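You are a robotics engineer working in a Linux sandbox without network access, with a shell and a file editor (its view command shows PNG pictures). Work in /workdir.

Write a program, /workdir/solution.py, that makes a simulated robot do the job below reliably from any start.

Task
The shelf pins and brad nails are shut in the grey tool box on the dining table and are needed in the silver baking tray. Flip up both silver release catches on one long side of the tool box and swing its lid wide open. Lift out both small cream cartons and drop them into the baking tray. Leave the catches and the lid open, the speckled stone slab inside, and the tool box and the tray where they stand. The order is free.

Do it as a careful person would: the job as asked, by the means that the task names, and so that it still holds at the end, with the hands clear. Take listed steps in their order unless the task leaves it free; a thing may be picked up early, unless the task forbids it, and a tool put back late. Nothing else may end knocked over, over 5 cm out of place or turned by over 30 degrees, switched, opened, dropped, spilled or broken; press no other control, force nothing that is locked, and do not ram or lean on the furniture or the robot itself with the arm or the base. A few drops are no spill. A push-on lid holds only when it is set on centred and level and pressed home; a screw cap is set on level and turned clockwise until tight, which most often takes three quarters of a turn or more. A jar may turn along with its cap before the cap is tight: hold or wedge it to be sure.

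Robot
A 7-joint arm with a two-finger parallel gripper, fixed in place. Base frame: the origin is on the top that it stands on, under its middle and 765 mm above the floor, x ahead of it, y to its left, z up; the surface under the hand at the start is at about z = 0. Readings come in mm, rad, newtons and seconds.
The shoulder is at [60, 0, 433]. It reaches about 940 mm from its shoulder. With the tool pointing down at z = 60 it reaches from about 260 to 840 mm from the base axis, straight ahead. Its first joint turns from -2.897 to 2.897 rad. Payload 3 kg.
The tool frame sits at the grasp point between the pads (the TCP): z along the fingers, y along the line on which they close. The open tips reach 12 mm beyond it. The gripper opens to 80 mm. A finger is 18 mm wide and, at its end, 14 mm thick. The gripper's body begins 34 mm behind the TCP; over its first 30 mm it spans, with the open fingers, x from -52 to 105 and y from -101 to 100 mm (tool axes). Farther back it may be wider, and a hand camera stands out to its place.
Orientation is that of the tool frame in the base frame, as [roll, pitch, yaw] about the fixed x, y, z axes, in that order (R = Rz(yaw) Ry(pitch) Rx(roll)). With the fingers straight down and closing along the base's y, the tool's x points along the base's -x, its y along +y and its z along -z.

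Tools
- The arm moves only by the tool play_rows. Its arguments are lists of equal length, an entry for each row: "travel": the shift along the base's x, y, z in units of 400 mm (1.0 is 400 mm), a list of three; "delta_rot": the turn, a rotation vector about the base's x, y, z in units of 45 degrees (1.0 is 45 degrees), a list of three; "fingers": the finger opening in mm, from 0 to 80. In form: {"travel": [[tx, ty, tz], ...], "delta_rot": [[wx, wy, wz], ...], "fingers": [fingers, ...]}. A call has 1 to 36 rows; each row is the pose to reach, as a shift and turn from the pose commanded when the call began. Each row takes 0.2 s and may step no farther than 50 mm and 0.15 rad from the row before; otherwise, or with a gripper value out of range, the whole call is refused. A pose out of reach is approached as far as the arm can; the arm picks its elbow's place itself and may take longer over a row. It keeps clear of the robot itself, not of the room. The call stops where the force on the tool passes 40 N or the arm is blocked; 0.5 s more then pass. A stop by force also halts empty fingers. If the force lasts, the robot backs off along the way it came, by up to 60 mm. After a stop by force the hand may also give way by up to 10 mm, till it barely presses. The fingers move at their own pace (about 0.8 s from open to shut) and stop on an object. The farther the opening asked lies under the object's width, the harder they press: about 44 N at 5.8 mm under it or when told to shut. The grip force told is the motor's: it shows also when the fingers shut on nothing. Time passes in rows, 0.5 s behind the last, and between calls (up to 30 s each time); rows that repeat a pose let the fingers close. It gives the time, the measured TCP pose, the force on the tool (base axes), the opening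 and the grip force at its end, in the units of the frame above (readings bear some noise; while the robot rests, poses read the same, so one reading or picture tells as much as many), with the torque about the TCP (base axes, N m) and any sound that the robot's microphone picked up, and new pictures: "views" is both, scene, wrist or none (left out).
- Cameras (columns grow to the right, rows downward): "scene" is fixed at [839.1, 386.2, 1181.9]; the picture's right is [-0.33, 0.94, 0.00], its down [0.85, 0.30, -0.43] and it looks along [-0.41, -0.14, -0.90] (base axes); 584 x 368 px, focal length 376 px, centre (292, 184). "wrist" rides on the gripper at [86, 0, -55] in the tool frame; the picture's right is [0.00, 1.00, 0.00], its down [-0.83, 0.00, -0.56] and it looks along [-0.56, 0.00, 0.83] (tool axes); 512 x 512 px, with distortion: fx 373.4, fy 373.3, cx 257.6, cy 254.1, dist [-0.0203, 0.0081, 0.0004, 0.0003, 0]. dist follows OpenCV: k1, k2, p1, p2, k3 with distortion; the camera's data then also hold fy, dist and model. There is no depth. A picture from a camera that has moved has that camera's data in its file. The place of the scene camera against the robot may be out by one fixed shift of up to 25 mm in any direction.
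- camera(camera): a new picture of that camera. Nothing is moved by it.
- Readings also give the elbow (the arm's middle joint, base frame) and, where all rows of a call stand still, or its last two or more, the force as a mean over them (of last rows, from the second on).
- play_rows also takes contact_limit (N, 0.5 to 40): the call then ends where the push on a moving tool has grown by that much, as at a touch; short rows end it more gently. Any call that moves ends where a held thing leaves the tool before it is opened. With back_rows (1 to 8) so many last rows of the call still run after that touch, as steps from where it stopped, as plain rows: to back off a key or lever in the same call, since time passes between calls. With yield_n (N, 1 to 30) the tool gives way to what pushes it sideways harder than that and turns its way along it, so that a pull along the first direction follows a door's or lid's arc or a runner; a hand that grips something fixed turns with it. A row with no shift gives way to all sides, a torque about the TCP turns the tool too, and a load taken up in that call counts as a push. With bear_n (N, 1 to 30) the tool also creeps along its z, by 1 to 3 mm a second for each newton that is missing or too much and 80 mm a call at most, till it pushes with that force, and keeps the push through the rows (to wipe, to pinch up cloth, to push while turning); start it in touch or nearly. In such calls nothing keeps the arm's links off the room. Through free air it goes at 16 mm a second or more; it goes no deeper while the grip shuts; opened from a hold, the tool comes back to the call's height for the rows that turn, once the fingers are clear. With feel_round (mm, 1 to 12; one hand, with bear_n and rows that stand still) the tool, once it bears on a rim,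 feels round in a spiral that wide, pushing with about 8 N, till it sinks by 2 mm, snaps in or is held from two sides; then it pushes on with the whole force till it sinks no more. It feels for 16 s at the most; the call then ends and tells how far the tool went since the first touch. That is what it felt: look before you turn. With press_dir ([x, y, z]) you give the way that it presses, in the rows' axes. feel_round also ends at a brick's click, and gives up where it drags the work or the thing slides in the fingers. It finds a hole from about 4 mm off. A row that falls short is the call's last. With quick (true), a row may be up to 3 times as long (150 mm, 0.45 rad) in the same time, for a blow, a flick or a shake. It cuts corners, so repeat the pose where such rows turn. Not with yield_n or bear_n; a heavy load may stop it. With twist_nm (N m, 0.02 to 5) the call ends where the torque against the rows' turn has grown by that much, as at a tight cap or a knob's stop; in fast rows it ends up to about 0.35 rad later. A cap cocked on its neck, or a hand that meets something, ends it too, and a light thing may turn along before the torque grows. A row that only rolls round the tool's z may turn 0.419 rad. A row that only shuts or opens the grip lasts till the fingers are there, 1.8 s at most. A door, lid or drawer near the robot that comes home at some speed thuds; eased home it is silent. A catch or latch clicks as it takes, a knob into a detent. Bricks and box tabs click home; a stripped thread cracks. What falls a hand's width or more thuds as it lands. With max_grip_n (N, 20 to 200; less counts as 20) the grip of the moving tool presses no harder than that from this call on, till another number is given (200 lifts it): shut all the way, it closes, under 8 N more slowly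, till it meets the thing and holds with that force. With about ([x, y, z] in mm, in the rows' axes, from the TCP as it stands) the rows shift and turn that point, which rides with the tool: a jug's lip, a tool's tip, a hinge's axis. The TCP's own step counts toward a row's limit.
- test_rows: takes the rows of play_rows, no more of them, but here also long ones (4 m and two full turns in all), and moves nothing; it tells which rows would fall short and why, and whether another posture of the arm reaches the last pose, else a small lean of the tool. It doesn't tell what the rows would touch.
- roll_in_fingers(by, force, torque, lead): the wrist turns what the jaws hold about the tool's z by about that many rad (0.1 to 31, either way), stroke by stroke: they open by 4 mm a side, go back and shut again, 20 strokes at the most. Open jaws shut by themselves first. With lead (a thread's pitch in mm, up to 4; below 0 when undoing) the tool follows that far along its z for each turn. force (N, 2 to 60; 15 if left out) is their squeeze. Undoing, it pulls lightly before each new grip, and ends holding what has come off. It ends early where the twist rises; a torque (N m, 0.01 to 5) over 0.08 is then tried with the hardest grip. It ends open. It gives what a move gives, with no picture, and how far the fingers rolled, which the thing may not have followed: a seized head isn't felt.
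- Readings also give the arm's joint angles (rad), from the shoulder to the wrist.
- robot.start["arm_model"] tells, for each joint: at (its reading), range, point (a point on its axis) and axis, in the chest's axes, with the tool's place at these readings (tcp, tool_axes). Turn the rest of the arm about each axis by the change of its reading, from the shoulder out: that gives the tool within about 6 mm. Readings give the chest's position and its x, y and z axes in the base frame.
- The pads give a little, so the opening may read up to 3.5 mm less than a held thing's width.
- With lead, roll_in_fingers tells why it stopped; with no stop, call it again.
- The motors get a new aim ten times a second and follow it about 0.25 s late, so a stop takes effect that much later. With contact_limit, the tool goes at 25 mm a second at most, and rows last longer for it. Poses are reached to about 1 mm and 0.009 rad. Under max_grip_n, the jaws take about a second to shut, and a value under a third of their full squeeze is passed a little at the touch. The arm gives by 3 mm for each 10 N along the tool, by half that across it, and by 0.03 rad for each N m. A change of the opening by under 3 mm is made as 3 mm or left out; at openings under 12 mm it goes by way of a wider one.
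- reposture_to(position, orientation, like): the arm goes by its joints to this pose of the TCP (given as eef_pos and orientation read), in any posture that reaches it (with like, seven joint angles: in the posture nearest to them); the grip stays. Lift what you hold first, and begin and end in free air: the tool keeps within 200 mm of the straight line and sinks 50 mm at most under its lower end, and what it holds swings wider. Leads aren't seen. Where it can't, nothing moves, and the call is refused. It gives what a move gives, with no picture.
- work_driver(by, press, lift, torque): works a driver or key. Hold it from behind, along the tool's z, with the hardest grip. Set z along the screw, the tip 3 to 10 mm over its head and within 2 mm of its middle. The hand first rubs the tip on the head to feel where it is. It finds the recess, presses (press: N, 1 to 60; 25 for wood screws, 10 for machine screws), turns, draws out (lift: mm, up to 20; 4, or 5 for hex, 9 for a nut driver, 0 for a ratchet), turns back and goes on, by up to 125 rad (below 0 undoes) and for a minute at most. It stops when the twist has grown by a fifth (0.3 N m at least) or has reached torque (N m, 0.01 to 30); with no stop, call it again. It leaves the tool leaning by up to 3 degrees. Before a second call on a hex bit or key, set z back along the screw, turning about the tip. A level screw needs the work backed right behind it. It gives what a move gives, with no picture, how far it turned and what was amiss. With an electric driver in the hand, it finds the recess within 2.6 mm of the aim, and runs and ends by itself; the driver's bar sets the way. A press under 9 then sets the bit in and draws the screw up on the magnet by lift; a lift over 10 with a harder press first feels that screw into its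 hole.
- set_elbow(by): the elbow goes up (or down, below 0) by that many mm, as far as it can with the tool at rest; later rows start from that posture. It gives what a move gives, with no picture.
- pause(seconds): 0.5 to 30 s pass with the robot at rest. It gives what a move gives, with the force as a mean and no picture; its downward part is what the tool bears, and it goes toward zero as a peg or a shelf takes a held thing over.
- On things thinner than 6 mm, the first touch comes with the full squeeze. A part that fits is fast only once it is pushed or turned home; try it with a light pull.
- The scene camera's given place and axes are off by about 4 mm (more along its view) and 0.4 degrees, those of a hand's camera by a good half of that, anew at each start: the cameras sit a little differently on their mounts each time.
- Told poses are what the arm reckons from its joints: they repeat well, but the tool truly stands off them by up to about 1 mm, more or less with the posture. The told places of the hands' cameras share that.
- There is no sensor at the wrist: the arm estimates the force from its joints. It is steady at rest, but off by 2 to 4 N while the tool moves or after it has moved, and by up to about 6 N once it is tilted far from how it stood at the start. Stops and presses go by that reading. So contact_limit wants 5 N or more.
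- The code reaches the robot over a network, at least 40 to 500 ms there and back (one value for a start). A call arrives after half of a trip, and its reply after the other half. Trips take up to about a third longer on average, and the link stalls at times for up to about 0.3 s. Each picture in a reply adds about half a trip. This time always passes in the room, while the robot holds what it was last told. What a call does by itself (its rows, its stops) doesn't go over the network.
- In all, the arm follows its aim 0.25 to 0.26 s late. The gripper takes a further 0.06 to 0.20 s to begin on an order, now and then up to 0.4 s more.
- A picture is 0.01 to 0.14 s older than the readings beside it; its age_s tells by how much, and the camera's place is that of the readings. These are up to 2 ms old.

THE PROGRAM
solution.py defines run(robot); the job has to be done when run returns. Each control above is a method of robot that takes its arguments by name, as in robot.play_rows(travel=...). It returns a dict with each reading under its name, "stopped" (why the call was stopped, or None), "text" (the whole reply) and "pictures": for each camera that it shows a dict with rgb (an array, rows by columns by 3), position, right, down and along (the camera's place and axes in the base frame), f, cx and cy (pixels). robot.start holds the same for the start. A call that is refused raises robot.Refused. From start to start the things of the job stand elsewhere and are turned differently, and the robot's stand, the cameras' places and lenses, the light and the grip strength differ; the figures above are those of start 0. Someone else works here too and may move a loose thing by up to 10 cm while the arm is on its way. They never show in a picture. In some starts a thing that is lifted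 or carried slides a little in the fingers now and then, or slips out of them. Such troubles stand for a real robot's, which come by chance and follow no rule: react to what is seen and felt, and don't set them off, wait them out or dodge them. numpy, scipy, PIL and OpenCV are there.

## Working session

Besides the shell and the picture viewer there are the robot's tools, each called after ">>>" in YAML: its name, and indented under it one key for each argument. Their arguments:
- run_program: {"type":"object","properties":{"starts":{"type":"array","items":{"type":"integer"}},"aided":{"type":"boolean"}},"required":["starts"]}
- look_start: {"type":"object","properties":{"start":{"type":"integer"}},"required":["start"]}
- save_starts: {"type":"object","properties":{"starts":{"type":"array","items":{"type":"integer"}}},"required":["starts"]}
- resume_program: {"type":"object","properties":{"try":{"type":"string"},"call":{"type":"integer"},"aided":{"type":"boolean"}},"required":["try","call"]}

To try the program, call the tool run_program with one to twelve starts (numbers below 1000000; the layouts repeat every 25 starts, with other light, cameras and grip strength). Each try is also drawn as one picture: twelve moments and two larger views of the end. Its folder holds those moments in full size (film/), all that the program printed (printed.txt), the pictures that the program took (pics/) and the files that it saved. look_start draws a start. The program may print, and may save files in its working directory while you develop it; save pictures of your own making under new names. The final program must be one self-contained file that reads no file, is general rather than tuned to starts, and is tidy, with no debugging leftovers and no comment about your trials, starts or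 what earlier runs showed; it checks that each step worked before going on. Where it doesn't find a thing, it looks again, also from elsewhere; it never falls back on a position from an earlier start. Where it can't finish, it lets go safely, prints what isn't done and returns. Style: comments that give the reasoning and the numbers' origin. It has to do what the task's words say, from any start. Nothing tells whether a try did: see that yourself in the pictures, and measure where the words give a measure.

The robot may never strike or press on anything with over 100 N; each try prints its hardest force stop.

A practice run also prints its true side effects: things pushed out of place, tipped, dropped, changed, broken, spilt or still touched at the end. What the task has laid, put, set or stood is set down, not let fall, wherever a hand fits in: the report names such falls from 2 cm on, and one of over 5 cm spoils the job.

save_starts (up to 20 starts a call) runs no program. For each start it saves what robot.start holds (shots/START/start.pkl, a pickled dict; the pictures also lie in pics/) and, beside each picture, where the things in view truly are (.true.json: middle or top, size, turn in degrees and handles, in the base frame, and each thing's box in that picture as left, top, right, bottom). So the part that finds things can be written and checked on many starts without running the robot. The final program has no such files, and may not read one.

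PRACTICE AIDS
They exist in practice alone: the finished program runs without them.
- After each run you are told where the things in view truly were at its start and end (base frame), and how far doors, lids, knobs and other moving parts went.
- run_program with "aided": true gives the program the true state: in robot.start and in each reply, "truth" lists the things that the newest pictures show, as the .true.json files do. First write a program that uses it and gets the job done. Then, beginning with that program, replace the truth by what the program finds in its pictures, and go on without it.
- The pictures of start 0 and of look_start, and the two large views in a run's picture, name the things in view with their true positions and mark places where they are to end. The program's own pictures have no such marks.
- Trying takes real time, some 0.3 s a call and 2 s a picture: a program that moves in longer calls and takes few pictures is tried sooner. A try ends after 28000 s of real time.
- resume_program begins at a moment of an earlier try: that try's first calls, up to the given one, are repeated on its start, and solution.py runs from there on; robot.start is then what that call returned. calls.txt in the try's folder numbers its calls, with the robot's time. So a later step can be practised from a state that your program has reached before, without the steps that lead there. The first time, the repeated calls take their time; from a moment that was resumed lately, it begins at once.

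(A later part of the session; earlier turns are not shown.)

>>> run_program:
  starts: [1000,1001,1002,1003,1004,1005,1006,1007,1008,1009,1010,1011]

```text
start 1000: the program ran to its end; ended at 206 s after 83 calls; force stops 0; side effects: none; picture: runs/026_start1000/film.png
truly, at the start (base frame, mm): tool box left catch middle [703.0, -47.0, 115.0], turned to 0.0 degrees (shut 0.0, open 100.0); tool box right catch middle [703.0, 177.0, 115.0], turned to 0.0 degrees (shut 0.0, open 100.0); tool box lid middle [592.0, 65.0, 170.0], turned to -0.0 degrees (shut 0.0, open 105.0); baking tray middle [526.0, 611.0, 9.0], turned -4.0 degrees
truly, at the end (base frame, mm): tool box left catch middle [716.0, -46.0, 78.0], turned to 100.0 degrees (shut 0.0, open 100.0); tool box right catch middle [715.0, 178.0, 78.0], turned to 100.0 degrees (shut 0.0, open 100.0); tool box lid middle [417.0, 66.0, 213.0], turned to 105.0 degrees (shut 0.0, open 105.0); shelf pin box middle [446.0, 585.0, 34.0], turned -4.0 degrees; baking tray middle [526.0, 611.0, 9.0], turned -4.0 degrees; brad nail box middle [580.0, 559.0, 34.0], turned 176.0 degrees; tool box middle [590.0, 66.0, 62.0], turned 90.0 degrees
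truly, parts that move: tool box left catch turns from 0 (shut) to 100 (open) degrees: 0 at the start, 0 to 100 on the way, 100 at the end; tool box right catch turns from 0 (shut) to 100 (open) degrees: 0 at the start, 0 to 100 on the way, 100 at the end; tool box lid turns from 0 (shut) to 105 (open) degrees: -0 at the start, -0 to 105 on the way, 105 at the end
Done: the catches and the lid are open, and both cartons are in the tray.

start 1001: the program ran to its end; ended at 160 s after 75 calls; force stops 0; side effects: none; picture: runs/026_start1001/film.png
truly, at the start (base frame, mm): tool box left catch middle [603.0, 86.0, 115.0], turned to 0.0 degrees (shut 0.0, open 100.0); tool box right catch middle [603.0, 310.0, 115.0], turned to 0.0 degrees (shut 0.0, open 100.0); tool box lid middle [492.0, 198.0, 170.0], turned to -0.0 degrees (shut 0.0, open 105.0); baking tray middle [316.0, 657.0, 9.0], turned 164.0 degrees
truly, at the end (base frame, mm): tool box left catch middle [616.0, 86.0, 78.0], turned to 100.0 degrees (shut 0.0, open 100.0); tool box right catch middle [616.0, 310.0, 78.0], turned to 100.0 degrees (shut 0.0, open 100.0); tool box lid middle [317.0, 198.0, 213.0], turned to 105.0 degrees (shut 0.0, open 105.0); shelf pin box middle [213.0, 652.0, 34.0], turned 44.0 degrees; baking tray middle [316.0, 657.0, 9.0], turned 164.0 degrees; brad nail box middle [349.0, 613.0, 34.0], turned 135.0 degrees; tool box middle [490.0, 198.0, 62.0], turned 90.0 degrees
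truly, parts that move: tool box left catch turns from 0 (shut) to 100 (open) degrees: 0 at the start, 0 to 100 on the way, 100 at the end; tool box right catch turns from 0 (shut) to 100 (open) degrees: 0 at the start, 0 to 100 on the way, 100 at the end; tool box lid turns from 0 (shut) to 105 (open) degrees: -0 at the start, -0 to 105 on the way, 105 at the end
Done: the catches and the lid are open, and both cartons are in the tray.

start 1002: the program ran to its end; ended at 190 s after 91 calls; force stops 0; side effects: none; picture: runs/026_start1002/film.png
truly, at the start (base frame, mm): tool box left catch middle [603.0, 86.0, 115.0], turned to 0.0 degrees (shut 0.0, open 100.0); tool box right catch middle [603.0, 310.0, 115.0], turned to 0.0 degrees (shut 0.0, open 100.0); tool box lid middle [492.0, 198.0, 170.0], turned to -0.0 degrees (shut 0.0, open 105.0); baking tray middle [410.0, 737.0, 9.0], turned -2.0 degrees
truly, at the end (base frame, mm): tool box left catch middle [616.0, 87.0, 78.0], turned to 100.0 degrees (shut 0.0, open 100.0); tool box right catch middle [615.0, 311.0, 78.0], turned to 100.0 degrees (shut 0.0, open 100.0); tool box lid middle [317.0, 199.0, 213.0], turned to 105.0 degrees (shut 0.0, open 105.0); shelf pin box middle [310.0, 770.0, 34.0], turned -122.0 degrees; baking tray middle [410.0, 737.0, 9.0], turned -2.0 degrees; brad nail box middle [387.0, 677.0, 34.0], turned 164.0 degrees; tool box middle [490.0, 199.0, 62.0], turned 90.0 degrees
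truly, parts that move: tool box left catch turns from 0 (shut) to 100 (open) degrees: 0 at the start, 0 to 100 on the way, 100 at the end; tool box right catch turns from 0 (shut) to 100 (open) degrees: 0 at the start, 0 to 100 on the way, 100 at the end; tool box lid turns from 0 (shut) to 105 (open) degrees: -0 at the start, -0 to 105 on the way, 105 at the end
Done: the catches and the lid are open, and both cartons are in the tray.

start 1003: the program ran to its end; ended at 156 s after 75 calls; force stops 0; side effects: none; picture: runs/026_start1003/film.png
truly, at the start (base frame, mm): tool box left catch middle [662.0, 38.0, 115.0], turned to 0.0 degrees (shut 0.0, open 100.0); tool box right catch middle [662.0, 262.0, 115.0], turned to 0.0 degrees (shut 0.0, open 100.0); tool box lid middle [551.0, 150.0, 170.0], turned to -0.0 degrees (shut 0.0, open 105.0); baking tray middle [365.0, 619.0, 9.0], turned 36.0 degrees
truly, at the end (base frame, mm): tool box left catch middle [675.0, 38.0, 78.0], turned to 100.0 degrees (shut 0.0, open 100.0); tool box right catch middle [675.0, 262.0, 78.0], turned to 100.0 degrees (shut 0.0, open 100.0); tool box lid middle [376.0, 149.0, 213.0], turned to 105.0 degrees (shut 0.0, open 105.0); shelf pin box middle [283.0, 596.0, 34.0], turned 6.0 degrees; baking tray middle [365.0, 619.0, 9.0], turned 36.0 degrees; brad nail box middle [430.0, 629.0, 34.0], turned 141.0 degrees; tool box middle [549.0, 150.0, 62.0], turned 90.0 degrees
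truly, parts that move: tool box left catch turns from 0 (shut) to 100 (open) degrees: 0 at the start, 0 to 100 on the way, 100 at the end; tool box right catch turns from 0 (shut) to 100 (open) degrees: 0 at the start, 0 to 100 on the way, 100 at the end; tool box lid turns from 0 (shut) to 105 (open) degrees: -0 at the start, -0 to 105 on the way, 105 at the end
Done: the catches and the lid are open, and both cartons are in the tray.

start 1004: the program ran to its end; ended at 194 s after 76 calls; force stops 0; side effects: none; picture: runs/026_start1004/film.png
truly, at the start (base frame, mm): tool box left catch middle [653.0, -11.0, 115.0], turned to 0.0 degrees (shut 0.0, open 100.0); tool box right catch middle [653.0, 213.0, 115.0], turned to 0.0 degrees (shut 0.0, open 100.0); tool box lid middle [542.0, 101.0, 170.0], turned to -0.0 degrees (shut 0.0, open 105.0); baking tray middle [357.0, 641.0, 9.0], turned -177.0 degrees
truly, at the end (base frame, mm): tool box left catch middle [666.0, -10.0, 78.0], turned to 100.0 degrees (shut 0.0, open 100.0); tool box right catch middle [666.0, 214.0, 78.0], turned to 100.0 degrees (shut 0.0, open 100.0); tool box lid middle [367.0, 101.0, 213.0], turned to 105.0 degrees (shut 0.0, open 105.0); shelf pin box middle [258.0, 664.0, 34.0], turned 3.0 degrees; baking tray middle [357.0, 641.0, 9.0], turned -177.0 degrees; brad nail box middle [399.0, 628.0, 34.0], turned -12.0 degrees; tool box middle [540.0, 102.0, 62.0], turned 90.0 degrees
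truly, parts that move: tool box left catch turns from 0 (shut) to 100 (open) degrees: 0 at the start, 0 to 100 on the way, 100 at the end; tool box right catch turns from 0 (shut) to 100 (open) degrees: 0 at the start, 0 to 100 on the way, 100 at the end; tool box lid turns from 0 (shut) to 105 (open) degrees: -0 at the start, -0 to 105 on the way, 105 at the end
Done: the catches and the lid are open, and both cartons are in the tray.

start 1005: the program ran to its end; ended at 199 s after 90 calls; force stops 0; side effects: none; picture: runs/026_start1005/film.png
truly, at the start (base frame, mm): tool box left catch middle [549.0, 38.0, 115.0], turned to 0.0 degrees (shut 0.0, open 100.0); tool box right catch middle [549.0, 262.0, 115.0], turned to 0.0 degrees (shut 0.0, open 100.0); tool box lid middle [438.0, 150.0, 170.0], turned to -0.0 degrees (shut 0.0, open 105.0); baking tray middle [445.0, 648.0, 9.0], turned -3.0 degrees
truly, at the end (base frame, mm): tool box left catch middle [562.0, 38.0, 78.0], turned to 100.0 degrees (shut 0.0, open 100.0); tool box right catch middle [562.0, 262.0, 78.0], turned to 100.0 degrees (shut 0.0, open 100.0); tool box lid middle [263.0, 150.0, 213.0], turned to 105.0 degrees (shut 0.0, open 105.0); shelf pin box middle [344.0, 620.0, 34.0], turned 87.0 degrees; baking tray middle [445.0, 648.0, 9.0], turned -3.0 degrees; brad nail box middle [484.0, 613.0, 34.0], turned -33.0 degrees; tool box middle [437.0, 150.0, 62.0], turned 90.0 degrees
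truly, parts that move: tool box left catch turns from 0 (shut) to 100 (open) degrees: 0 at the start, 0 to 100 on the way, 100 at the end; tool box right catch turns from 0 (shut) to 100 (open) degrees: 0 at the start, 0 to 100 on the way, 100 at the end; tool box lid turns from 0 (shut) to 105 (open) degrees: -0 at the start, -0 to 105 on the way, 105 at the end
Done: the catches and the lid are open, and both cartons are in the tray.

start 1006: the program ran to its end; ended at 150 s after 74 calls; force stops 0; side effects: none; picture: runs/026_start1006/film.png
truly, at the start (base frame, mm): tool box left catch middle [524.0, 38.0, 115.0], turned to 0.0 degrees (shut 0.0, open 100.0); tool box right catch middle [524.0, 262.0, 115.0], turned to 0.0 degrees (shut 0.0, open 100.0); tool box lid middle [413.0, 150.0, 170.0], turned to -0.0 degrees (shut 0.0, open 105.0); baking tray middle [333.0, 510.0, 9.0], turned 178.0 degrees
truly, at the end (base frame, mm): tool box left catch middle [537.0, 37.0, 78.0], turned to 100.0 degrees (shut 0.0, open 100.0); tool box right catch middle [537.0, 261.0, 78.0], turned to 100.0 degrees (shut 0.0, open 100.0); tool box lid middle [238.0, 149.0, 213.0], turned to 105.0 degrees (shut 0.0, open 105.0); shelf pin box middle [233.0, 508.0, 34.0], turned 88.0 degrees; baking tray middle [333.0, 510.0, 9.0], turned 178.0 degrees; brad nail box middle [394.0, 533.0, 34.0], turned -1.0 degrees; tool box middle [411.0, 149.0, 62.0], turned 90.0 degrees
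truly, parts that move: tool box left catch turns from 0 (shut) to 100 (open) degrees: 0 at the start, 0 to 100 on the way, 100 at the end; tool box right catch turns from 0 (shut) to 100 (open) degrees: 0 at the start, 0 to 100 on the way, 100 at the end; tool box lid turns from 0 (shut) to 105 (open) degrees: -0 at the start, -0 to 105 on the way, 105 at the end
Done: the catches and the lid are open, and both cartons are in the tray.

start 1007: the program ran to its end; ended at 150 s after 74 calls; force stops 0; side effects: none; picture: runs/026_start1007/film.png
truly, at the start (base frame, mm): tool box left catch middle [523.0, 38.0, 115.0], turned to 0.0 degrees (shut 0.0, open 100.0); tool box right catch middle [523.0, 262.0, 115.0], turned to 0.0 degrees (shut 0.0, open 100.0); tool box lid middle [412.0, 150.0, 170.0], turned to -0.0 degrees (shut 0.0, open 105.0); baking tray middle [393.0, 594.0, 9.0], turned 22.0 degrees
truly, at the end (base frame, mm): tool box left catch middle [536.0, 40.0, 78.0], turned to 100.0 degrees (shut 0.0, open 100.0); tool box right catch middle [536.0, 264.0, 78.0], turned to 100.0 degrees (shut 0.0, open 100.0); tool box lid middle [237.0, 151.0, 213.0], turned to 105.0 degrees (shut 0.0, open 105.0); shelf pin box middle [448.0, 614.0, 34.0], turned -23.0 degrees; baking tray middle [393.0, 594.0, 9.0], turned 22.0 degrees; brad nail box middle [305.0, 541.0, 34.0], turned 97.0 degrees; tool box middle [410.0, 151.0, 62.0], turned 90.0 degrees
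truly, parts that move: tool box left catch turns from 0 (shut) to 100 (open) degrees: 0 at the start, 0 to 100 on the way, 100 at the end; tool box right catch turns from 0 (shut) to 100 (open) degrees: 0 at the start, 0 to 100 on the way, 100 at the end; tool box lid turns from 0 (shut) to 105 (open) degrees: -0 at the start, -0 to 105 on the way, 105 at the end
Done: the catches and the lid are open, and both cartons are in the tray.

start 1008: the program ran to its end; ended at 171 s after 82 calls; force stops 0; side effects: none; picture: runs/026_start1008/film.png
truly, at the start (base frame, mm): tool box left catch middle [603.0, -24.0, 115.0], turned to 0.0 degrees (shut 0.0, open 100.0); tool box right catch middle [603.0, 200.0, 115.0], turned to 0.0 degrees (shut 0.0, open 100.0); tool box lid middle [492.0, 88.0, 170.0], turned to -0.0 degrees (shut 0.0, open 105.0); baking tray middle [296.0, 539.0, 9.0], turned 1.0 degrees
truly, at the end (base frame, mm): tool box left catch middle [616.0, -23.0, 78.0], turned to 100.0 degrees (shut 0.0, open 100.0); tool box right catch middle [616.0, 201.0, 78.0], turned to 100.0 degrees (shut 0.0, open 100.0); tool box lid middle [317.0, 88.0, 213.0], turned to 105.0 degrees (shut 0.0, open 105.0); shelf pin box middle [357.0, 568.0, 34.0], turned 1.0 degrees; baking tray middle [296.0, 539.0, 9.0], turned 1.0 degrees; brad nail box middle [217.0, 566.0, 34.0], turned 1.0 degrees; tool box middle [491.0, 89.0, 62.0], turned 90.0 degrees
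truly, parts that move: tool box left catch turns from 0 (shut) to 100 (open) degrees: 0 at the start, 0 to 100 on the way, 100 at the end; tool box right catch turns from 0 (shut) to 100 (open) degrees: 0 at the start, 0 to 100 on the way, 100 at the end; tool box lid turns from 0 (shut) to 105 (open) degrees: -0 at the start, -0 to 105 on the way, 105 at the end
Done: the catches and the lid are open, and both cartons are in the tray.

start 1009: the program ran to its end; ended at 179 s after 76 calls; force stops 0; side effects: none; picture: runs/026_start1009/film.png
truly, at the start (base frame, mm): tool box left catch middle [510.0, 38.0, 115.0], turned to 0.0 degrees (shut 0.0, open 100.0); tool box right catch middle [510.0, 262.0, 115.0], turned to 0.0 degrees (shut 0.0, open 100.0); tool box lid middle [399.0, 150.0, 170.0], turned to -0.0 degrees (shut 0.0, open 105.0); baking tray middle [170.0, 635.0, 9.0], turned -87.0 degrees
truly, at the end (base frame, mm): tool box left catch middle [523.0, 38.0, 78.0], turned to 100.0 degrees (shut 0.0, open 100.0); tool box right catch middle [523.0, 262.0, 78.0], turned to 100.0 degrees (shut 0.0, open 100.0); tool box lid middle [224.0, 149.0, 213.0], turned to 105.0 degrees (shut 0.0, open 105.0); shelf pin box middle [152.0, 712.0, 34.0], turned 3.0 degrees; baking tray middle [170.0, 635.0, 9.0], turned -87.0 degrees; brad nail box middle [158.0, 571.0, 34.0], turned 33.0 degrees; tool box middle [398.0, 150.0, 62.0], turned 90.0 degrees
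truly, parts that move: tool box left catch turns from 0 (shut) to 100 (open) degrees: 0 at the start, 0 to 100 on the way, 100 at the end; tool box right catch turns from 0 (shut) to 100 (open) degrees: 0 at the start, 0 to 100 on the way, 100 at the end; tool box lid turns from 0 (shut) to 105 (open) degrees: -0 at the start, -0 to 105 on the way, 105 at the end
Done: the catches and the lid are open, and both cartons are in the tray.

start 1010: the program ran to its end; ended at 155 s after 74 calls; force stops 0; side effects: none; picture: runs/026_start1010/film.png
truly, at the start (base frame, mm): tool box left catch middle [608.0, 38.0, 115.0], turned to 0.0 degrees (shut 0.0, open 100.0); tool box right catch middle [608.0, 262.0, 115.0], turned to 0.0 degrees (shut 0.0, open 100.0); tool box lid middle [497.0, 150.0, 170.0], turned to -0.0 degrees (shut 0.0, open 105.0); baking tray middle [395.0, 607.0, 9.0], turned -83.0 degrees
truly, at the end (base frame, mm): tool box left catch middle [620.0, 36.0, 78.0], turned to 100.0 degrees (shut 0.0, open 100.0); tool box right catch middle [621.0, 260.0, 78.0], turned to 100.0 degrees (shut 0.0, open 100.0); tool box lid middle [322.0, 149.0, 213.0], turned to 105.0 degrees (shut 0.0, open 105.0); shelf pin box middle [402.0, 666.0, 34.0], turned 172.0 degrees; baking tray middle [395.0, 607.0, 9.0], turned -83.0 degrees; brad nail box middle [373.0, 539.0, 34.0], turned 83.0 degrees; tool box middle [495.0, 148.0, 62.0], turned 90.0 degrees
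truly, parts that move: tool box left catch turns from 0 (shut) to 100 (open) degrees: 0 at the start, 0 to 100 on the way, 100 at the end; tool box right catch turns from 0 (shut) to 100 (open) degrees: 0 at the start, 0 to 100 on the way, 100 at the end; tool box lid turns from 0 (shut) to 105 (open) degrees: -0 at the start, -0 to 105 on the way, 105 at the end
Done: the catches and the lid are open, and both cartons are in the tray.

start 1011: the program ran to its end; ended at 164 s after 76 calls; force stops 0; side effects: none; picture: runs/026_start1011/film.png
truly, at the start (base frame, mm): tool box left catch middle [377.0, -323.0, 115.0], turned to 0.0 degrees (shut 0.0, open 100.0); tool box right catch middle [535.0, -165.0, 115.0], turned to 0.0 degrees (shut 0.0, open 100.0); tool box lid middle [378.0, -165.0, 170.0], turned to -0.0 degrees (shut 0.0, open 105.0); baking tray middle [712.0, 311.0, 9.0], turned -50.0 degrees
truly, at the end (base frame, mm): tool box left catch middle [385.0, -333.0, 78.0], turned to 100.0 degrees (shut 0.0, open 100.0); tool box right catch middle [543.0, -175.0, 78.0], turned to 100.0 degrees (shut 0.0, open 100.0); tool box lid middle [253.0, -43.0, 213.0], turned to 105.0 degrees (shut 0.0, open 105.0); shelf pin box middle [635.0, 348.0, 34.0], turned -50.0 degrees; baking tray middle [712.0, 311.0, 9.0], turned -50.0 degrees; brad nail box middle [727.0, 242.0, 34.0], turned -50.0 degrees; tool box middle [376.0, -165.0, 62.0], turned 45.0 degrees
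truly, parts that move: tool box left catch turns from 0 (shut) to 100 (open) degrees: 0 at the start, 0 to 100 on the way, 100 at the end; tool box right catch turns from 0 (shut) to 100 (open) degrees: 0 at the start, 0 to 100 on the way, 100 at the end; tool box lid turns from 0 (shut) to 105 (open) degrees: -0 at the start, -0 to 105 on the way, 105 at the end
Done: the catches and the lid are open, and both cartons are in the tray.
```

```bash
cd /workdir && md5sum solution.py dev/main.py && ls runs | tail -30 && for s in 1000 1002 1005 1008; do echo "== $s"; ls runs/026_start$s; cat runs/026_start$s/printed.txt; done
```

```text
0b4c96ccd1e999841b0b2a86d3c29d0f  solution.py
0b4c96ccd1e999841b0b2a86d3c29d0f  dev/main.py
023_start321
023_start322
023_start323
024_start324
024_start325
024_start326
024_start327
024_start328
024_start329
024_start330
024_start331
024_start332
024_start333
024_start334
024_start335
025_start350
025_start357
025_start361
026_start1000
026_start1001
026_start1002
026_start1003
026_start1004
026_start1005
026_start1006
026_start1007
026_start1008
026_start1009
026_start1010
026_start1011
== 1000
calls.txt
film
film.png
pics
printed.txt
solution.py
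Done: the catches and the lid are open, and both cartons are in the tray.
== 1002
calls.txt
film
film.png
pics
printed.txt
solution.py
Done: the catches and the lid are open, and both cartons are in the tray.
== 1005
calls.txt
film
film.png
pics
printed.txt
solution.py
Done: the catches and the lid are open, and both cartons are in the tray.
== 1008
calls.txt
film
film.png
pics
printed.txt
solution.py
Done: the catches and the lid are open, and both cartons are in the tray.
```

```bash
cd /workdir && cat runs/026_start1002/calls.txt | cut -c1-220
```

```text
1 0.1 s camera
2 5.2 s play_rows
3 5.3 s camera
4 11.3 s play_rows
5 12.3 s play_rows
6 12.4 s camera
7 14.5 s play_rows
8 17.7 s play_rows
9 20.7 s play_rows
10 21.6 s play_rows
11 27.0 s play_rows
12 29.4 s play_rows
13 30.9 s play_rows
14 32.8 s play_rows
15 32.9 s camera
16 35.3 s play_rows
17 38.5 s play_rows
18 41.5 s play_rows
19 42.4 s play_rows
20 47.8 s play_rows
21 49.8 s play_rows
22 51.2 s play_rows
23 53.0 s play_rows
24 53.2 s camera
25 54.7 s play_rows
26 58.0 s play_rows
27 60.4 s play_rows
28 61.7 s play_rows
29 67.2 s play_rows
30 69.2 s play_rows
31 70.2 s play_rows
32 72.1 s play_rows
33 77.5 s play_rows
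34 78.9 s play_rows
35 79.1 s camera
36 79.3 s camera
37 85.9 s play_rows
38 87.7 s play_rows
39 87.8 s camera
40 93.4 s play_rows
41 95.0 s play_rows
42 95.1 s camera
43 97.9 s play_rows
44 99.7 s play_rows
45 99.8 s camera
46 100.7 s play_rows
47 102.8 s play_rows
48 105.2 s play_rows
49 107.3 s play_rows
50 112.7 s play_rows
51 114.9 s play_rows
52 116.5 s set_elbow
53 117.9 s play_rows
54 121.9 s play_rows
55 123.3 s play_rows
56 124.9 s play_rows
57 127.5 s play_rows
58 127.6 s camera
59 133.2 s play_rows
60 135.8 s play_rows
61 135.9 s camera
62 138.3 s play_rows
63 140.1 s play_rows
64 140.3 s camera
65 141.2 s play_rows
66 143.3 s play_rows
67 145.7 s play_rows
68 147.3 s play_rows
69 149.1 s play_rows
70 150.1 s play_rows
71 151.6 s play_rows
72 151.7 s camera
73 154.1 s play_rows
74 155.9 s play_rows
75 156.0 s camera
76 156.9 s play_rows
77 159.0 s play_rows
78 161.4 s play_rows
79 163.4 s play_rows
80 168.8 s play_rows
81 170.2 s play_rows
82 171.2 s set_elbow
83 172.7 s play_rows
84 176.6 s play_rows
85 178.0 s play_rows
86 179.6 s play_rows
87 182.6 s play_rows
88 182.7 s camera
89 188.2 s play_rows
90 190.0 s play_rows
91 190.2 s camera
```

View /workdir/runs/026_start1002/film.png

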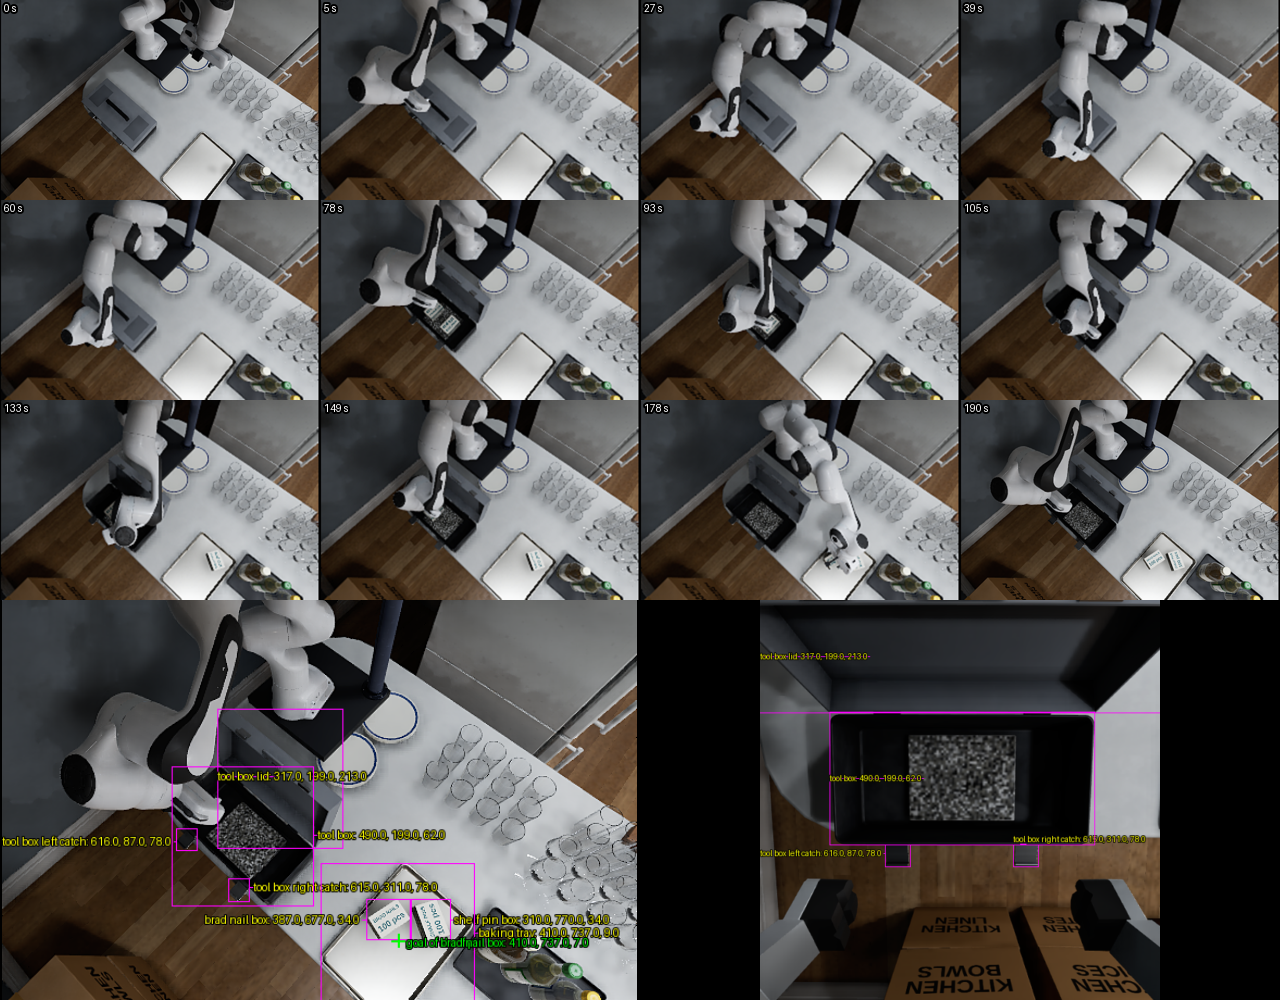

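```bash
cd /workdir && sed -n 640,1024p solution.py
```

```text
            pose = Pose(position, heading, np.radians(28))
            poses.append(pose if clearance(pose, self.box_blocks()) > 30 else at_least(pose, HIGH))
        pose = min(poses, key=lambda p: turn_between(self.arm.pose, p) + shortfall(-stretch(p), -680) / 100
                   + 10 * (not reachable(p)))
        self.travel(pose, rest=1, opening=80)
        return self.arm.look()

    # ----------------------------------------------- finding box and tray

    def surveys(self):
        """Pictures of the table: those at hand first, then new ones from all round the robot."""
        yield self.start_views + [self.arm.look("scene")]
        for bearing in np.radians([0, 50, 100, -50, -100]):
            self.travel(from_polar(380, bearing, 540, -np.pi / 4, np.radians(10)), rest=1)
            yield [self.arm.look("scene"), self.arm.look()]

    def guesses(self, outline, plausible):
        """Rough places for the outline, survey by survey and the best first."""
        for views in self.surveys():
            tried = []
            found = [(score, fit([(view, outline)], frame, (5, 3)), view) for view in views
                     for score, frame in search(view, outline, (300, 0), 900, 6)]
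            for score, frame, view in sorted(found, key=lambda entry: -entry[0]):
                radius, bearing = polar(Pose(frame.origin, 0, 0))[:2]
                ahead = 200 < radius < 950 and abs(bearing) < 2
                new = all(np.linalg.norm(frame.origin - old.origin) > 60 for old in tried)
                # Clutter alone scores about 0.4.
                if score > 0.45 and ahead and new and plausible(view, frame):
                    tried.append(frame)
                    yield frame

    def find_box(self):
        # The handle is black on grey, so its edges are strong even in the far scene camera.
        for guess in self.guesses(LID, lambda view, frame: contrast(view, HANDLE, frame) > 0.25):
            # The lid looks the same from both sides; try the side away from the robot first.
            away = guess.origin - SHOULDER
            if self.measure_box(guess.facing(away)) or self.measure_box(guess.facing(-away)):
                return
        raise Unfinished("the tool box was not found")

    def measure_box(self, guess):
        """Fit the shut lid from above and from the front; False unless its lip is on that side.

        The hand turns by half a turn between the two pictures, so the error of the
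        camera's mount changes sign and can be fitted too. That leaves about 1 mm.
        """
        arm, self.box = self.arm, guess
        self.travel(self.over_box(480, lean=np.radians(28)), rest=1, opening=80)
        top = arm.look()
        _, lid = search(top, LID_FROM_TOP, guess.origin, 150, 4, count=1)[0]
        # The box stands on the table. If it seems not to, the camera sits off along its view.
        lid = best_fit(top, LID_FROM_TOP, lid.facing(guess.axes[:, 0]), product((0,), (-8, 8), range(-20, 21, 4)))
        lid = top.remount(lid, lid.origin * (1, 1, 0))
        if support(top, LID, lid) < 0.7 or contrast(top, HANDLE, lid) < 0.12:
            return False
        self.box = lid
        front = self.look_at_front()
        front.mount = top.mount
        from_front = best_fit(front, LID_FROM_FRONT, lid, product(range(-20, 21, 10), range(-20, 21, 10), (0,)))
        lid = top.remount(lid, (lid.origin + from_front.origin) / 2)  # the two pictures err in opposite ways
        self.box = fit([(top, LID_FROM_TOP), (front, LID_FROM_FRONT)], lid, (14, 7, 4, 3), calibrate=True)
        if not self.front_fits(front):
            return False
        arm.mount = front.mount
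        return True

    def look_at_front(self):
        self.arm.move(self.outward(150, 0, 330, 0), rest=1, opening=80)
        return self.arm.look()

    def front_fits(self, view):
        return support(view, LID_FROM_FRONT, self.box) > 0.7 and contrast(view, LIP, self.box) > 0.12

    def follow_box(self):
        """A picture of the shut box's front, by which its place is brought up to date."""
        view = self.look_at_front()
        self.box = fit([(view, LID_FROM_FRONT)], self.box, (12, 6, 3))
        if not self.front_fits(view):
            self.start_views = []  # the box may have been moved since
            self.find_box()
            view = self.arm.look()
        return view

    def find_tray(self):
        def plausible(view, frame):
            floor = view.patch(frame, 160, 100, TRAY_FLOOR)
            return (not self.in_box(frame.origin) and np.isfinite(floor).mean() > 0.5
                    and np.nanmedian(floor) > view.white - 0.3)

        for guess in self.guesses(TRAY, plausible):
            if self.measure_tray(guess):
                return
        raise Unfinished("the baking tray was not found")

    def measure_tray(self, guess):
        """Look at the tray from above; note where it is and which cartons are still in it."""
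        view = self.look_down_at(guess.origin, 420)
        score, tray = search(view, TRAY, guess.origin, 150, 5, count=1)[0]
        if score < 0.55:
            return False
        self.tray = fit([(view, TRAY)], tray, (12, 7, 4))
        for carton in list(self.placed):
            # Against the bright tray a carton's edges fade, but its print does not.
            seen = printed(lettering(view, carton)) or rate_carton(view, refit_carton(view, carton, (5, 3))) > 1.7
            if not (seen and self.in_tray(carton)):
                self.placed = [other for other in self.placed if other is not carton]
                self.lost = carton.frame.origin
        return True

    # ------------------------------------------------------ catches and lid

    def swing_open(self, part, v, begin=0):
        """Pinch a catch or the lid's lip from both sides and lead it round its hinge.

        The part stands at step begin of its way. Returns the step at which it was left.
        """
        arm = self.arm
        pivot, grip, tcp = (complex(*point) for point in (part.pivot, part.grip, part.tcp))
        # The hand keeps its orientation: the part turns between the pads.
        angles = np.radians(np.linspace(0, part.angle, SWING_STEPS + 1))
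        points = pivot + (grip - pivot) * np.exp(1j * angles) + tcp - grip
        arc = [self.outward(point.real, v, point.imag, part.lean) for point in points]

        # Come down from a height of 205, where the fingers are over the lid's top, and a little outside it.
        arm.move(self.outward(points[begin].real + 7, v, 205, part.lean), opening=part.opening)
        step = 0
        if arm.feel(arc[begin]) and arm.grip(part.force, part.width):
            # The first step is felt, so that nothing is forced that is still locked.
            through = arm.feel(arc[begin + 1], limit=15) and arm.move(*arc[begin + 2:], rest=1)
            step = np.argmin([np.linalg.norm(pose.position - arm.pose.position) for pose in arc])
            if not arm.holds(part.width):
                step = max(0, step - 2)  # it slipped out a little before the arm stopped
            elif through:
                step = SWING_STEPS
            else:
                arm.move(*arc[step::-1])  # something is in its way: ease it shut again
                step = 0
        arm.release(part.opening)
        u, _, z = self.box.local(arm.pose.position)
        arm.move(self.outward(u + 8, v, max(z + 60, 205), part.lean))
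        return step

    def open_catches(self):
        for v in CATCH_V:
            step = 0
            for _ in range(TRIES):
                # A catch is stiff enough to stay wherever it slips out of the fingers.
                step = self.swing_open(CATCH_SWING, v, begin=step if step < SWING_STEPS else 0)
                view = self.follow_box()
                # An open catch stands out from the black body with a contrast of 0.2 or more.
                standing_out = contrast(view, OPEN_CATCH, Frame(*self.box.at((0, v, 0)), self.box.yaw))
                if standing_out > (0.05 if step == SWING_STEPS else 0.12):
                    self.shut_catches.remove(v)
                    break
            else:
                raise Unfinished("a catch would not open")

    def open_lid(self):
        for _ in range(TRIES):
            self.swing_open(LID_SWING, 0)
            self.arm.move(self.outward(30, 0, 440, 10))  # away from the lid before the hand turns round
            self.check_lid()
            if self.lid_open:
                return
            self.follow_box()  # a lid let go of early falls either wide open or shut
        raise Unfinished("the lid would not open")

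    def check_lid(self):
        """From above, the open box is black: some 1.8 under white in shade, the grey lid 0.7."""
        self.travel(self.over_box(480, lean=np.radians(28)), rest=1)
        view = self.arm.look()
        self.lid_open = np.nanmedian(view.patch(self.box, 90, 190, WALL_TOP)) < view.white - 1.3

    # -------------------------------------------------------------- cartons

    def move_cartons(self):
        # Each shifted or slipped carton costs a round or two.
        for _ in range(8 * CARTON_COUNT):
            self.work_on_a_carton()
            if len(self.placed) >= CARTON_COUNT:
                return
        raise Unfinished("the cartons could not be held")

    def work_on_a_carton(self):
        for cartons in self.carton_sightings():
            if len(self.placed) >= CARTON_COUNT:
                return
            grasp = self.best_grasp(cartons, self.least_room)
            if grasp:
                return self.carry(grasp, cartons)
            drag = self.best_drag(cartons)
            if drag:
                return self.drag(*drag)
        raise Unfinished("no further carton was found where the hand can take it")

    def carton_sightings(self):
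        """Lists of cartons outside the tray: where one went astray, in the box, then all about."""
        if self.lost is not None and not self.in_box(self.lost):
            yield self.cartons_on_table(self.lost)
        for v, z in ((0, 280), (-80, 320), (80, 320)):
            self.travel(self.over_box(z, v), [], rest=1, opening=80)
            cartons = find_cartons(self.arm.look(), self.box.origin, 170, (SLAB_TOP, BOX_FLOOR))
            yield [c for c in cartons if all(self.in_box(point) for point in carton_points(c))]
        side = np.sign(self.box.local(self.tray.origin)[1])
        for point in (self.box.at((0, side * 290, 0)), self.tray.at((-110, 0, 0)), self.tray.at((110, 0, 0))):
            yield self.cartons_on_table(point)

    def cartons_on_table(self, point):
        """The cartons that lie about near the point. One that fell into the tray may stay there."""
        floors = (TRAY_FLOOR, *(other.frame.origin[2] for other in self.placed))
        loose = []
        for carton in find_cartons(self.look_down_at(point, 330), point, 170, floors):
            stacked = carton.frame.origin[2] - carton.size[2] > 40
            known = any(overlap(carton, other) for other in self.placed)
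            if not self.in_box(carton.frame.origin) and stacked == known:
                (self.placed if self.in_tray(carton) and not stacked else loose).append(carton)
        return loose

    def blocks_round(self, carton, cartons):
        others = [carton_block(other) for other in cartons + self.placed if other is not carton]
        return self.box_blocks(self.in_box(carton.frame.origin)) + others

    def best_grasp(self, cartons, least_room):
        """The grip across a carton that leaves the hand most room, or None if the hand fits nowhere."""
        grasps = []
        for carton in cartons:
            blocks = self.blocks_round(carton, cartons)
            way = np.linalg.norm(carton.frame.origin - self.tray.origin)
            for shift, turn, lean in product(range(-30, 31, 10), (0, np.pi), LEANS):
                pose = Pose(carton.frame.at((shift, 0, -GRIP_DEPTH)), carton.frame.yaw + turn, lean)
                room = headroom(pose, blocks) if reachable(pose) else 0
                if room >= least_room:
                    # More than 12 mm of room gains nothing. Rather grip the middle, leaning, with
                    # little turn, and the carton nearer the tray, so that none is carried over the other.
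                    worth = (min(room, 12) - 0.2 * abs(shift) + 10 * lean
                             - 2 * turn_between(self.arm.pose, pose) - 0.01 * way)
                    grasps.append(Grasp(worth, pose, carton))
        return max(grasps, key=lambda grasp: grasp.worth, default=None)

    def best_drag(self, cartons):
        """The shortest slide of a carton that makes room for the hand: fingertip poses, or None."""
        for length, carton in product(range(15, 121, 15), cartons):
            for angle in carton.frame.yaw + np.radians([90, 270, 0, 180, 45, 135, 225, 315]):
                way = np.array([np.cos(angle), np.sin(angle), 0.0])
                moved = carton._replace(frame=Frame(*carton.frame.values + np.r_[length * way, 0, 0, 0]))
                after = [moved if other is carton else other for other in cartons]
                if not (self.can_slide(carton, moved, cartons) and self.best_grasp(after, least_room=9)):
                    continue
                blocks = self.blocks_round(carton, cartons)
                for lean, turn in product((*LEANS, -PICK_LEAN / 2, -PICK_LEAN), np.arange(4) * np.pi / 2):
                    # Pressing behind the middle keeps the carton from tipping. The tips'
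                    # lowest edge is 12 under the TCP when upright and 14.5 when leaning.
                    touch = Pose(carton.frame.origin - 12 * way + 14 * UP, carton.frame.yaw + turn, lean)
                    ends = touch, touch._replace(position=touch.position + length * way)
                    if all(reachable(pose) and headroom(pose, blocks, opening=0) > 5 for pose in ends):
                        return touch, (length + 6) * way  # the arm and the pads give by 6 before it slides
        return None

    def can_slide(self, carton, moved, cartons):
        """Nothing is in the way, and the carton will not go over an edge."""
        blocks = self.blocks_round(carton, cartons)
        (u0, v0, _), (u1, v1, _) = (self.box.local(c.frame.origin) for c in (carton, moved))
        if self.in_box(carton.frame.origin):
            # The slab is 160 x 200; the carton's middle stays 25 inside its edges.
            supported = abs(u1) < 55 and abs(v1) < 75 and abs(v0) < 100
        else:
            supported = u1 < u0 + 10  # the table may end right at the box's front
            blocks.append(Block(self.tray, np.r_[-TRAY_HALF, 0], np.r_[TRAY_HALF, TRAY_RIM]))
        sweep = np.linspace(*(carton_points(c, z=10 - c.size[2]) for c in (carton, moved)), 5)[1:]
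        return supported and all(distance(sweep.reshape(-1, 3), block).min() > 2 for block in blocks)

    def drag(self, touch, shift):
        """Press the shut fingertips on a carton and slide it; the pads hold better than its floor."""
        arm = self.arm
        self.travel(at_least(touch, CARRY_Z), [], opening=0)
        if arm.move(raised(touch, 15), step=25, rest=1) and not arm.feel(raised(touch, -10), limit=5):
            pressed = raised(arm.pose, -2.5)  # the arm gives 3 mm for 10 N, so this presses with about 8 N
            arm.move(pressed, rest=2)
            arm.move(pressed._replace(position=pressed.position + shift), step=4, rest=1)
        arm.move(at_least(arm.pose, CARRY_Z))

    def best_spot(self, grasp):
        """The hand's pose for setting the carton down, leaving a good spot for the one to come."""
        carton, hand = grasp.carton, grasp.pose
        blocks = self.box_blocks()
        z = TRAY_FLOOR + carton.size[2] - GRIP_DEPTH
        # The carton's corners, and the open fingers' outer faces, along the tool's heading and across it.
        ahead = (carton.frame.origin - hand.position) @ [np.cos(hand.heading), np.sin(hand.heading), 0]
        corners = np.array(list(product((-0.5, 0.5), (-0.5, 0.5), (0,)))) * carton.size
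        fingers = np.array(list(product((-ahead - 12, -ahead + 12), (-56, 56), (0,))))
        # Hand and wrist up to a bottle's height should stay over the tray: tall things may stand beside it.
        bulk = np.vstack([HAND, list(product((-55, 55), (-55, 55), (-240,)))])
        taken = [extents(self.tray.local(carton_points(other))) for other in self.placed]

        spots = []
        for turn, u, v in product(ALL_ROUND, range(-120, 121, 20), range(-60, 61, 15)):
            on_tray = Frame(u, v, z, turn)
            pose = Pose(self.tray.at(on_tray.at((-ahead, 0, 0))), self.tray.yaw + turn, hand.lean)
            rim = (TRAY_HALF - np.abs(on_tray.at(corners)[:, :2])).min()
            gripped = extents(on_tray.at(np.vstack([corners, fingers])))
            apart = min((gap(gripped, other) for other in taken), default=np.inf)
            # The tray's wall is 15 wide, and its place is known to about 7.
            if rim < 20 or apart < 5 or not reachable(pose):
                continue
            room = headroom(pose, blocks)
            if room > 10:
                over_tray = self.tray.local(pose.position + bulk @ tool_axes(pose).T)
                overhang = (np.abs(over_tray[:, :2]) - TRAY_HALF).max()
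                cost = (shortfall(rim, 50) + 2 * shortfall(apart, 35) + shortfall(room, 60)
                        + shortfall(-overhang, 0) / 2 + shortfall(-stretch(pose), -675)
                        + 150 * turn_between(hand, pose))
                landed = Carton(Frame(*self.tray.at((u, v, z + GRIP_DEPTH)), pose.heading), carton.size)
                spots.append(Spot(cost, pose, landed, extents(on_tray.at(corners)), gripped))
        if not spots:
            raise Unfinished("the hand cannot reach a free place in the tray")
        if len(self.placed) + 1 >= CARTON_COUNT:
            return min(spots, key=lambda spot: spot.cost)

        costs, gripped = np.array([spot.cost for spot in spots]), np.array([spot.gripped for spot in spots])
        ways = np.array([np.linalg.norm(spot.landed.frame.origin - self.box.origin) for spot in spots])

        def cost_with_next(index):
            # The next carton may be gripped a little differently, so a tight fit counts heavily.
            # Its spot should be the nearer one, so that it is not carried over this carton.
            apart = gap(gripped, spots[index].bare)
            crowding = 2 * shortfall(apart, 35) + 100 * shortfall(apart, 18) + 200 * (ways > ways[index])
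            return costs[index] + (costs + crowding).min()

        return spots[min(range(len(spots)), key=cost_with_next)]

    def pick_up(self, grasp, cartons):
        """False if the carton is no longer where it was seen, or does not come along."""
        arm, seen = self.arm, grasp.carton
        self.travel(at_least(grasp.pose, CARRY_Z), [], opening=80)
        # A last look with the fingertips 13 over its top: someone may have moved it meanwhile.
        if not arm.move(raised(grasp.pose, GRIP_DEPTH + 28), step=25, rest=1):
            return False
        now = refit_carton(arm.look(), seen, (24, 12, 6, 3))
        shift = (now.frame.origin - seen.frame.origin) * (1, 1, 0)
        if np.linalg.norm(shift) > 8 or (printed(seen.strokes) and not same_print(seen.strokes, now.strokes)):
            return False
        pose = Pose(grasp.pose.position + shift, grasp.pose.heading + now.frame.yaw - seen.frame.yaw, grasp.pose.lean)
        free = clearance(pose, self.blocks_round(seen, cartons)) > 2
        if not (free and arm.move(raised(pose, GRIP_DEPTH + 28)) and arm.feel(pose)):
            self.least_room = 8  # it is tighter than it looked, so rather make room first
            return False
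        width = seen.size[1]
        return arm.grip(35, width) and arm.move(at_least(pose, carry_height(seen)), step=20) and arm.holds(width)

    def carry(self, grasp, cartons):
        """Take a carton to the tray and set it down; if it is lost on the way, note where."""
        arm, width, height = self.arm, grasp.carton.size[1], carry_height(grasp.carton)
        _, spot, landed, *_ = self.best_spot(grasp)
        arrived = False
        if self.pick_up(grasp, cartons):
            # Stay low: straight there, or first out past the box's end, clear of the lid.
            side = np.sign(self.box.local(spot.position)[1])
            past_end = arm.pose._replace(position=self.box.at((0, side * 290, height)))
            self.travel(at_least(spot, height), [], [past_end], step=25)
            if arm.holds(width):
                if np.linalg.norm((arm.pose.position - spot.position)[:2]) > 20:
                    raise Unfinished("the way to the tray is blocked")
                arm.raise_elbow()
                # The last 75 mm are felt: the carton may hang lower, or another may lie under it.
                if arm.move(raised(spot, 75), step=25):
                    arm.feel(raised(spot, -8), limit=5)
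                arrived = arm.holds(width)
        self.lost = None if arrived else arm.pose.position
        arm.release()
        arm.move(at_least(arm.pose, CARRY_Z))
        if arrived:
            self.placed.append(landed)
            if not self.measure_tray(self.tray):
                self.find_tray()


def run(robot):
    job = Job(robot)
    try:
        job.do()
    except (Unfinished, robot.Refused) as reason:
        print(f"Stopped: {reason}. Still to do: {', '.join(job.left_undone())}.")
        job.let_go()
    else:
        print("Done: the catches and the lid are open, and both cartons are in the tray.")
```

```bash
cd /workdir && for s in 1000 1001 1002 1003 1004 1005 1006 1007 1008 1009 1010 1011; do echo "== $s $(wc -l < runs/026_start$s/calls.txt) $(tail -1 runs/026_start$s/calls.txt)"; awk '{printf "%s", ($4=="camera"?"C":($4=="play_rows"?"p":($4=="set_elbow"?"E":"?")))} END{print ""}' runs/026_start$s/calls.txt; ls runs/026_start$s/pics | grep png | tr '\n' ' '; echo; done
```

```text
== 1000 83 83 205.9 s camera
CpCppCppppppppCppppppppCppppppppppCCpCpCppCpppppEppppppCpCppCpppCppCpppppEpppppCppC
000_scene.png 000_wrist.png 001_scene.png 003_wrist.png 007_wrist.png 019_wrist.png 031_wrist.png 046_wrist.png 047_scene.png 050_wrist.png 052_wrist.png 057_wrist.png 074_wrist.png 077_wrist.png 080_wrist.png 085_wrist.png 089_wrist.png 103_wrist.png 107_wrist.png 
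== 1001 75 75 159.7 s camera
CpCppCppppppppCppppppppCppppppppppCCpCpCppCpppppEpppppCpCppCppppppEpppppCpC
000_scene.png 000_wrist.png 001_scene.png 003_wrist.png 007_wrist.png 019_wrist.png 030_wrist.png 045_wrist.png 046_scene.png 049_wrist.png 051_wrist.png 055_wrist.png 071_wrist.png 073_wrist.png 077_wrist.png 093_wrist.png 096_wrist.png 
== 1002 91 91 190.2 s camera
CpCppCppppppppCppppppppCppppppppppCCppCppCppCppppppEpppppCppCppCpppppppCppCppppppEpppppCppC
000_scene.png 000_wrist.png 001_scene.png 004_wrist.png 008_wrist.png 020_wrist.png 032_wrist.png 046_wrist.png 047_scene.png 051_wrist.png 055_wrist.png 059_wrist.png 075_wrist.png 079_wrist.png 082_wrist.png 092_wrist.png 095_wrist.png 111_wrist.png 115_wrist.png 
== 1003 75 75 155.5 s camera
CpCppCppppppppCppppppppCppppppppppCCpCpCppCpppppEpppppCpCppCppppppEpppppCpC
000_scene.png 000_wrist.png 001_scene.png 003_wrist.png 007_wrist.png 018_wrist.png 031_wrist.png 045_wrist.png 046_scene.png 049_wrist.png 051_wrist.png 055_wrist.png 070_wrist.png 073_wrist.png 076_wrist.png 092_wrist.png 095_wrist.png 
== 1004 76 76 193.8 s camera
CpCppCppppppppCppppppppCppppppppppCCpCpCppCppppppEpppppCpCppCppppppEpppppCpC
000_scene.png 000_wrist.png 001_scene.png 003_wrist.png 007_wrist.png 019_wrist.png 031_wrist.png 046_wrist.png 047_scene.png 050_wrist.png 053_wrist.png 057_wrist.png 074_wrist.png 076_wrist.png 080_wrist.png 096_wrist.png 099_wrist.png 
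== 1005 90 90 199.0 s camera
CpCppCppppppppCppppppppCppppppppppCCpCpCppCpppCpppppppCppCpppppEpppppCpCppCppppppEpppppCpC
000_scene.png 000_wrist.png 001_scene.png 003_wrist.png 007_wrist.png 019_wrist.png 031_wrist.png 046_wrist.png 047_scene.png 050_wrist.png 052_wrist.png 056_wrist.png 061_wrist.png 071_wrist.png 075_wrist.png 090_wrist.png 093_wrist.png 096_wrist.png 112_wrist.png 114_wrist.png 
== 1006 74 74 149.6 s camera
CpCppCppppppppCppppppppCppppppppppCCpCpCppCpppppEpppppCpCppCpppppEpppppCpC
000_scene.png 000_wrist.png 001_scene.png 003_wrist.png 007_wrist.png 018_wrist.png 030_wrist.png 045_wrist.png 046_scene.png 048_wrist.png 051_wrist.png 055_wrist.png 070_wrist.png 073_wrist.png 076_wrist.png 091_wrist.png 093_wrist.png 
== 1007 74 74 150.0 s camera
CpCppCppppppppCppppppppCppppppppppCCpCpCppCpppppEpppppCpCppCpppppEpppppCpC
000_scene.png 000_wrist.png 001_scene.png 003_wrist.png 007_wrist.png 019_wrist.png 031_wrist.png 045_wrist.png 046_scene.png 049_wrist.png 051_wrist.png 055_wrist.png 070_wrist.png 073_wrist.png 076_wrist.png 091_wrist.png 094_wrist.png 
== 1008 82 82 171.1 s camera
CpCppCppppppppCppppppppCppppppppppCCpCpCppCpppCppCppppppEpppppCpCppCpppppEpppppCpC
000_scene.png 000_wrist.png 001_scene.png 003_wrist.png 008_wrist.png 020_wrist.png 032_wrist.png 046_wrist.png 047_scene.png 050_wrist.png 052_wrist.png 056_wrist.png 061_wrist.png 065_wrist.png 081_wrist.png 084_wrist.png 087_wrist.png 102_wrist.png 104_wrist.png 
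== 1009 76 76 178.3 s camera
CpCppCppppppppCppppppppCppppppppppCCpCpCppCppppppEpppppCpCppCppppppEpppppCpC
000_scene.png 000_wrist.png 001_scene.png 003_wrist.png 007_wrist.png 019_wrist.png 031_wrist.png 046_wrist.png 047_scene.png 050_wrist.png 053_wrist.png 057_wrist.png 073_wrist.png 076_wrist.png 080_wrist.png 096_wrist.png 099_wrist.png 
== 1010 74 74 154.7 s camera
CpCppCppppppppCppppppppCppppppppppCCpCpCppCpppppEpppppCpCppCpppppEpppppCpC
000_scene.png 000_wrist.png 001_scene.png 003_wrist.png 007_wrist.png 019_wrist.png 031_wrist.png 045_wrist.png 046_scene.png 049_wrist.png 051_wrist.png 055_wrist.png 070_wrist.png 073_wrist.png 076_wrist.png 091_wrist.png 094_wrist.png 
== 1011 76 76 164.2 s camera
CpCppCppppppppCppppppppCppppppppppCCpCpCppCppppppEpppppCpCppCppppppEpppppCpC
000_scene.png 000_wrist.png 001_scene.png 003_wrist.png 007_wrist.png 019_wrist.png 031_wrist.png 045_wrist.png 046_scene.png 049_wrist.png 051_wrist.png 056_wrist.png 072_wrist.png 075_wrist.png 078_wrist.png 094_wrist.png 097_wrist.png 
```

```bash
cd /workdir && python3 - <<'E'
from PIL import Image, ImageDraw
rows = {1000:[77,80,85,89],1002:[79,82,92,95],1005:[52,56,61,71],1008:[52,56,61,65]}
W=380
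im=Image.new('RGB',(4*W,4*W))
for r,(s,ids) in enumerate(rows.items()):
    for c,i in enumerate(ids):
        p=Image.open(f'runs/026_start{s}/pics/{i:03d}_wrist.png').convert('RGB').resize((W,W))
        ImageDraw.Draw(p).text((5,5),f'{s} #{i}',fill=(255,255,0))
        im.paste(p,(c*W,r*W))
im.save('dev/repeats_1000.png')
E
```

```text
(no output)
```

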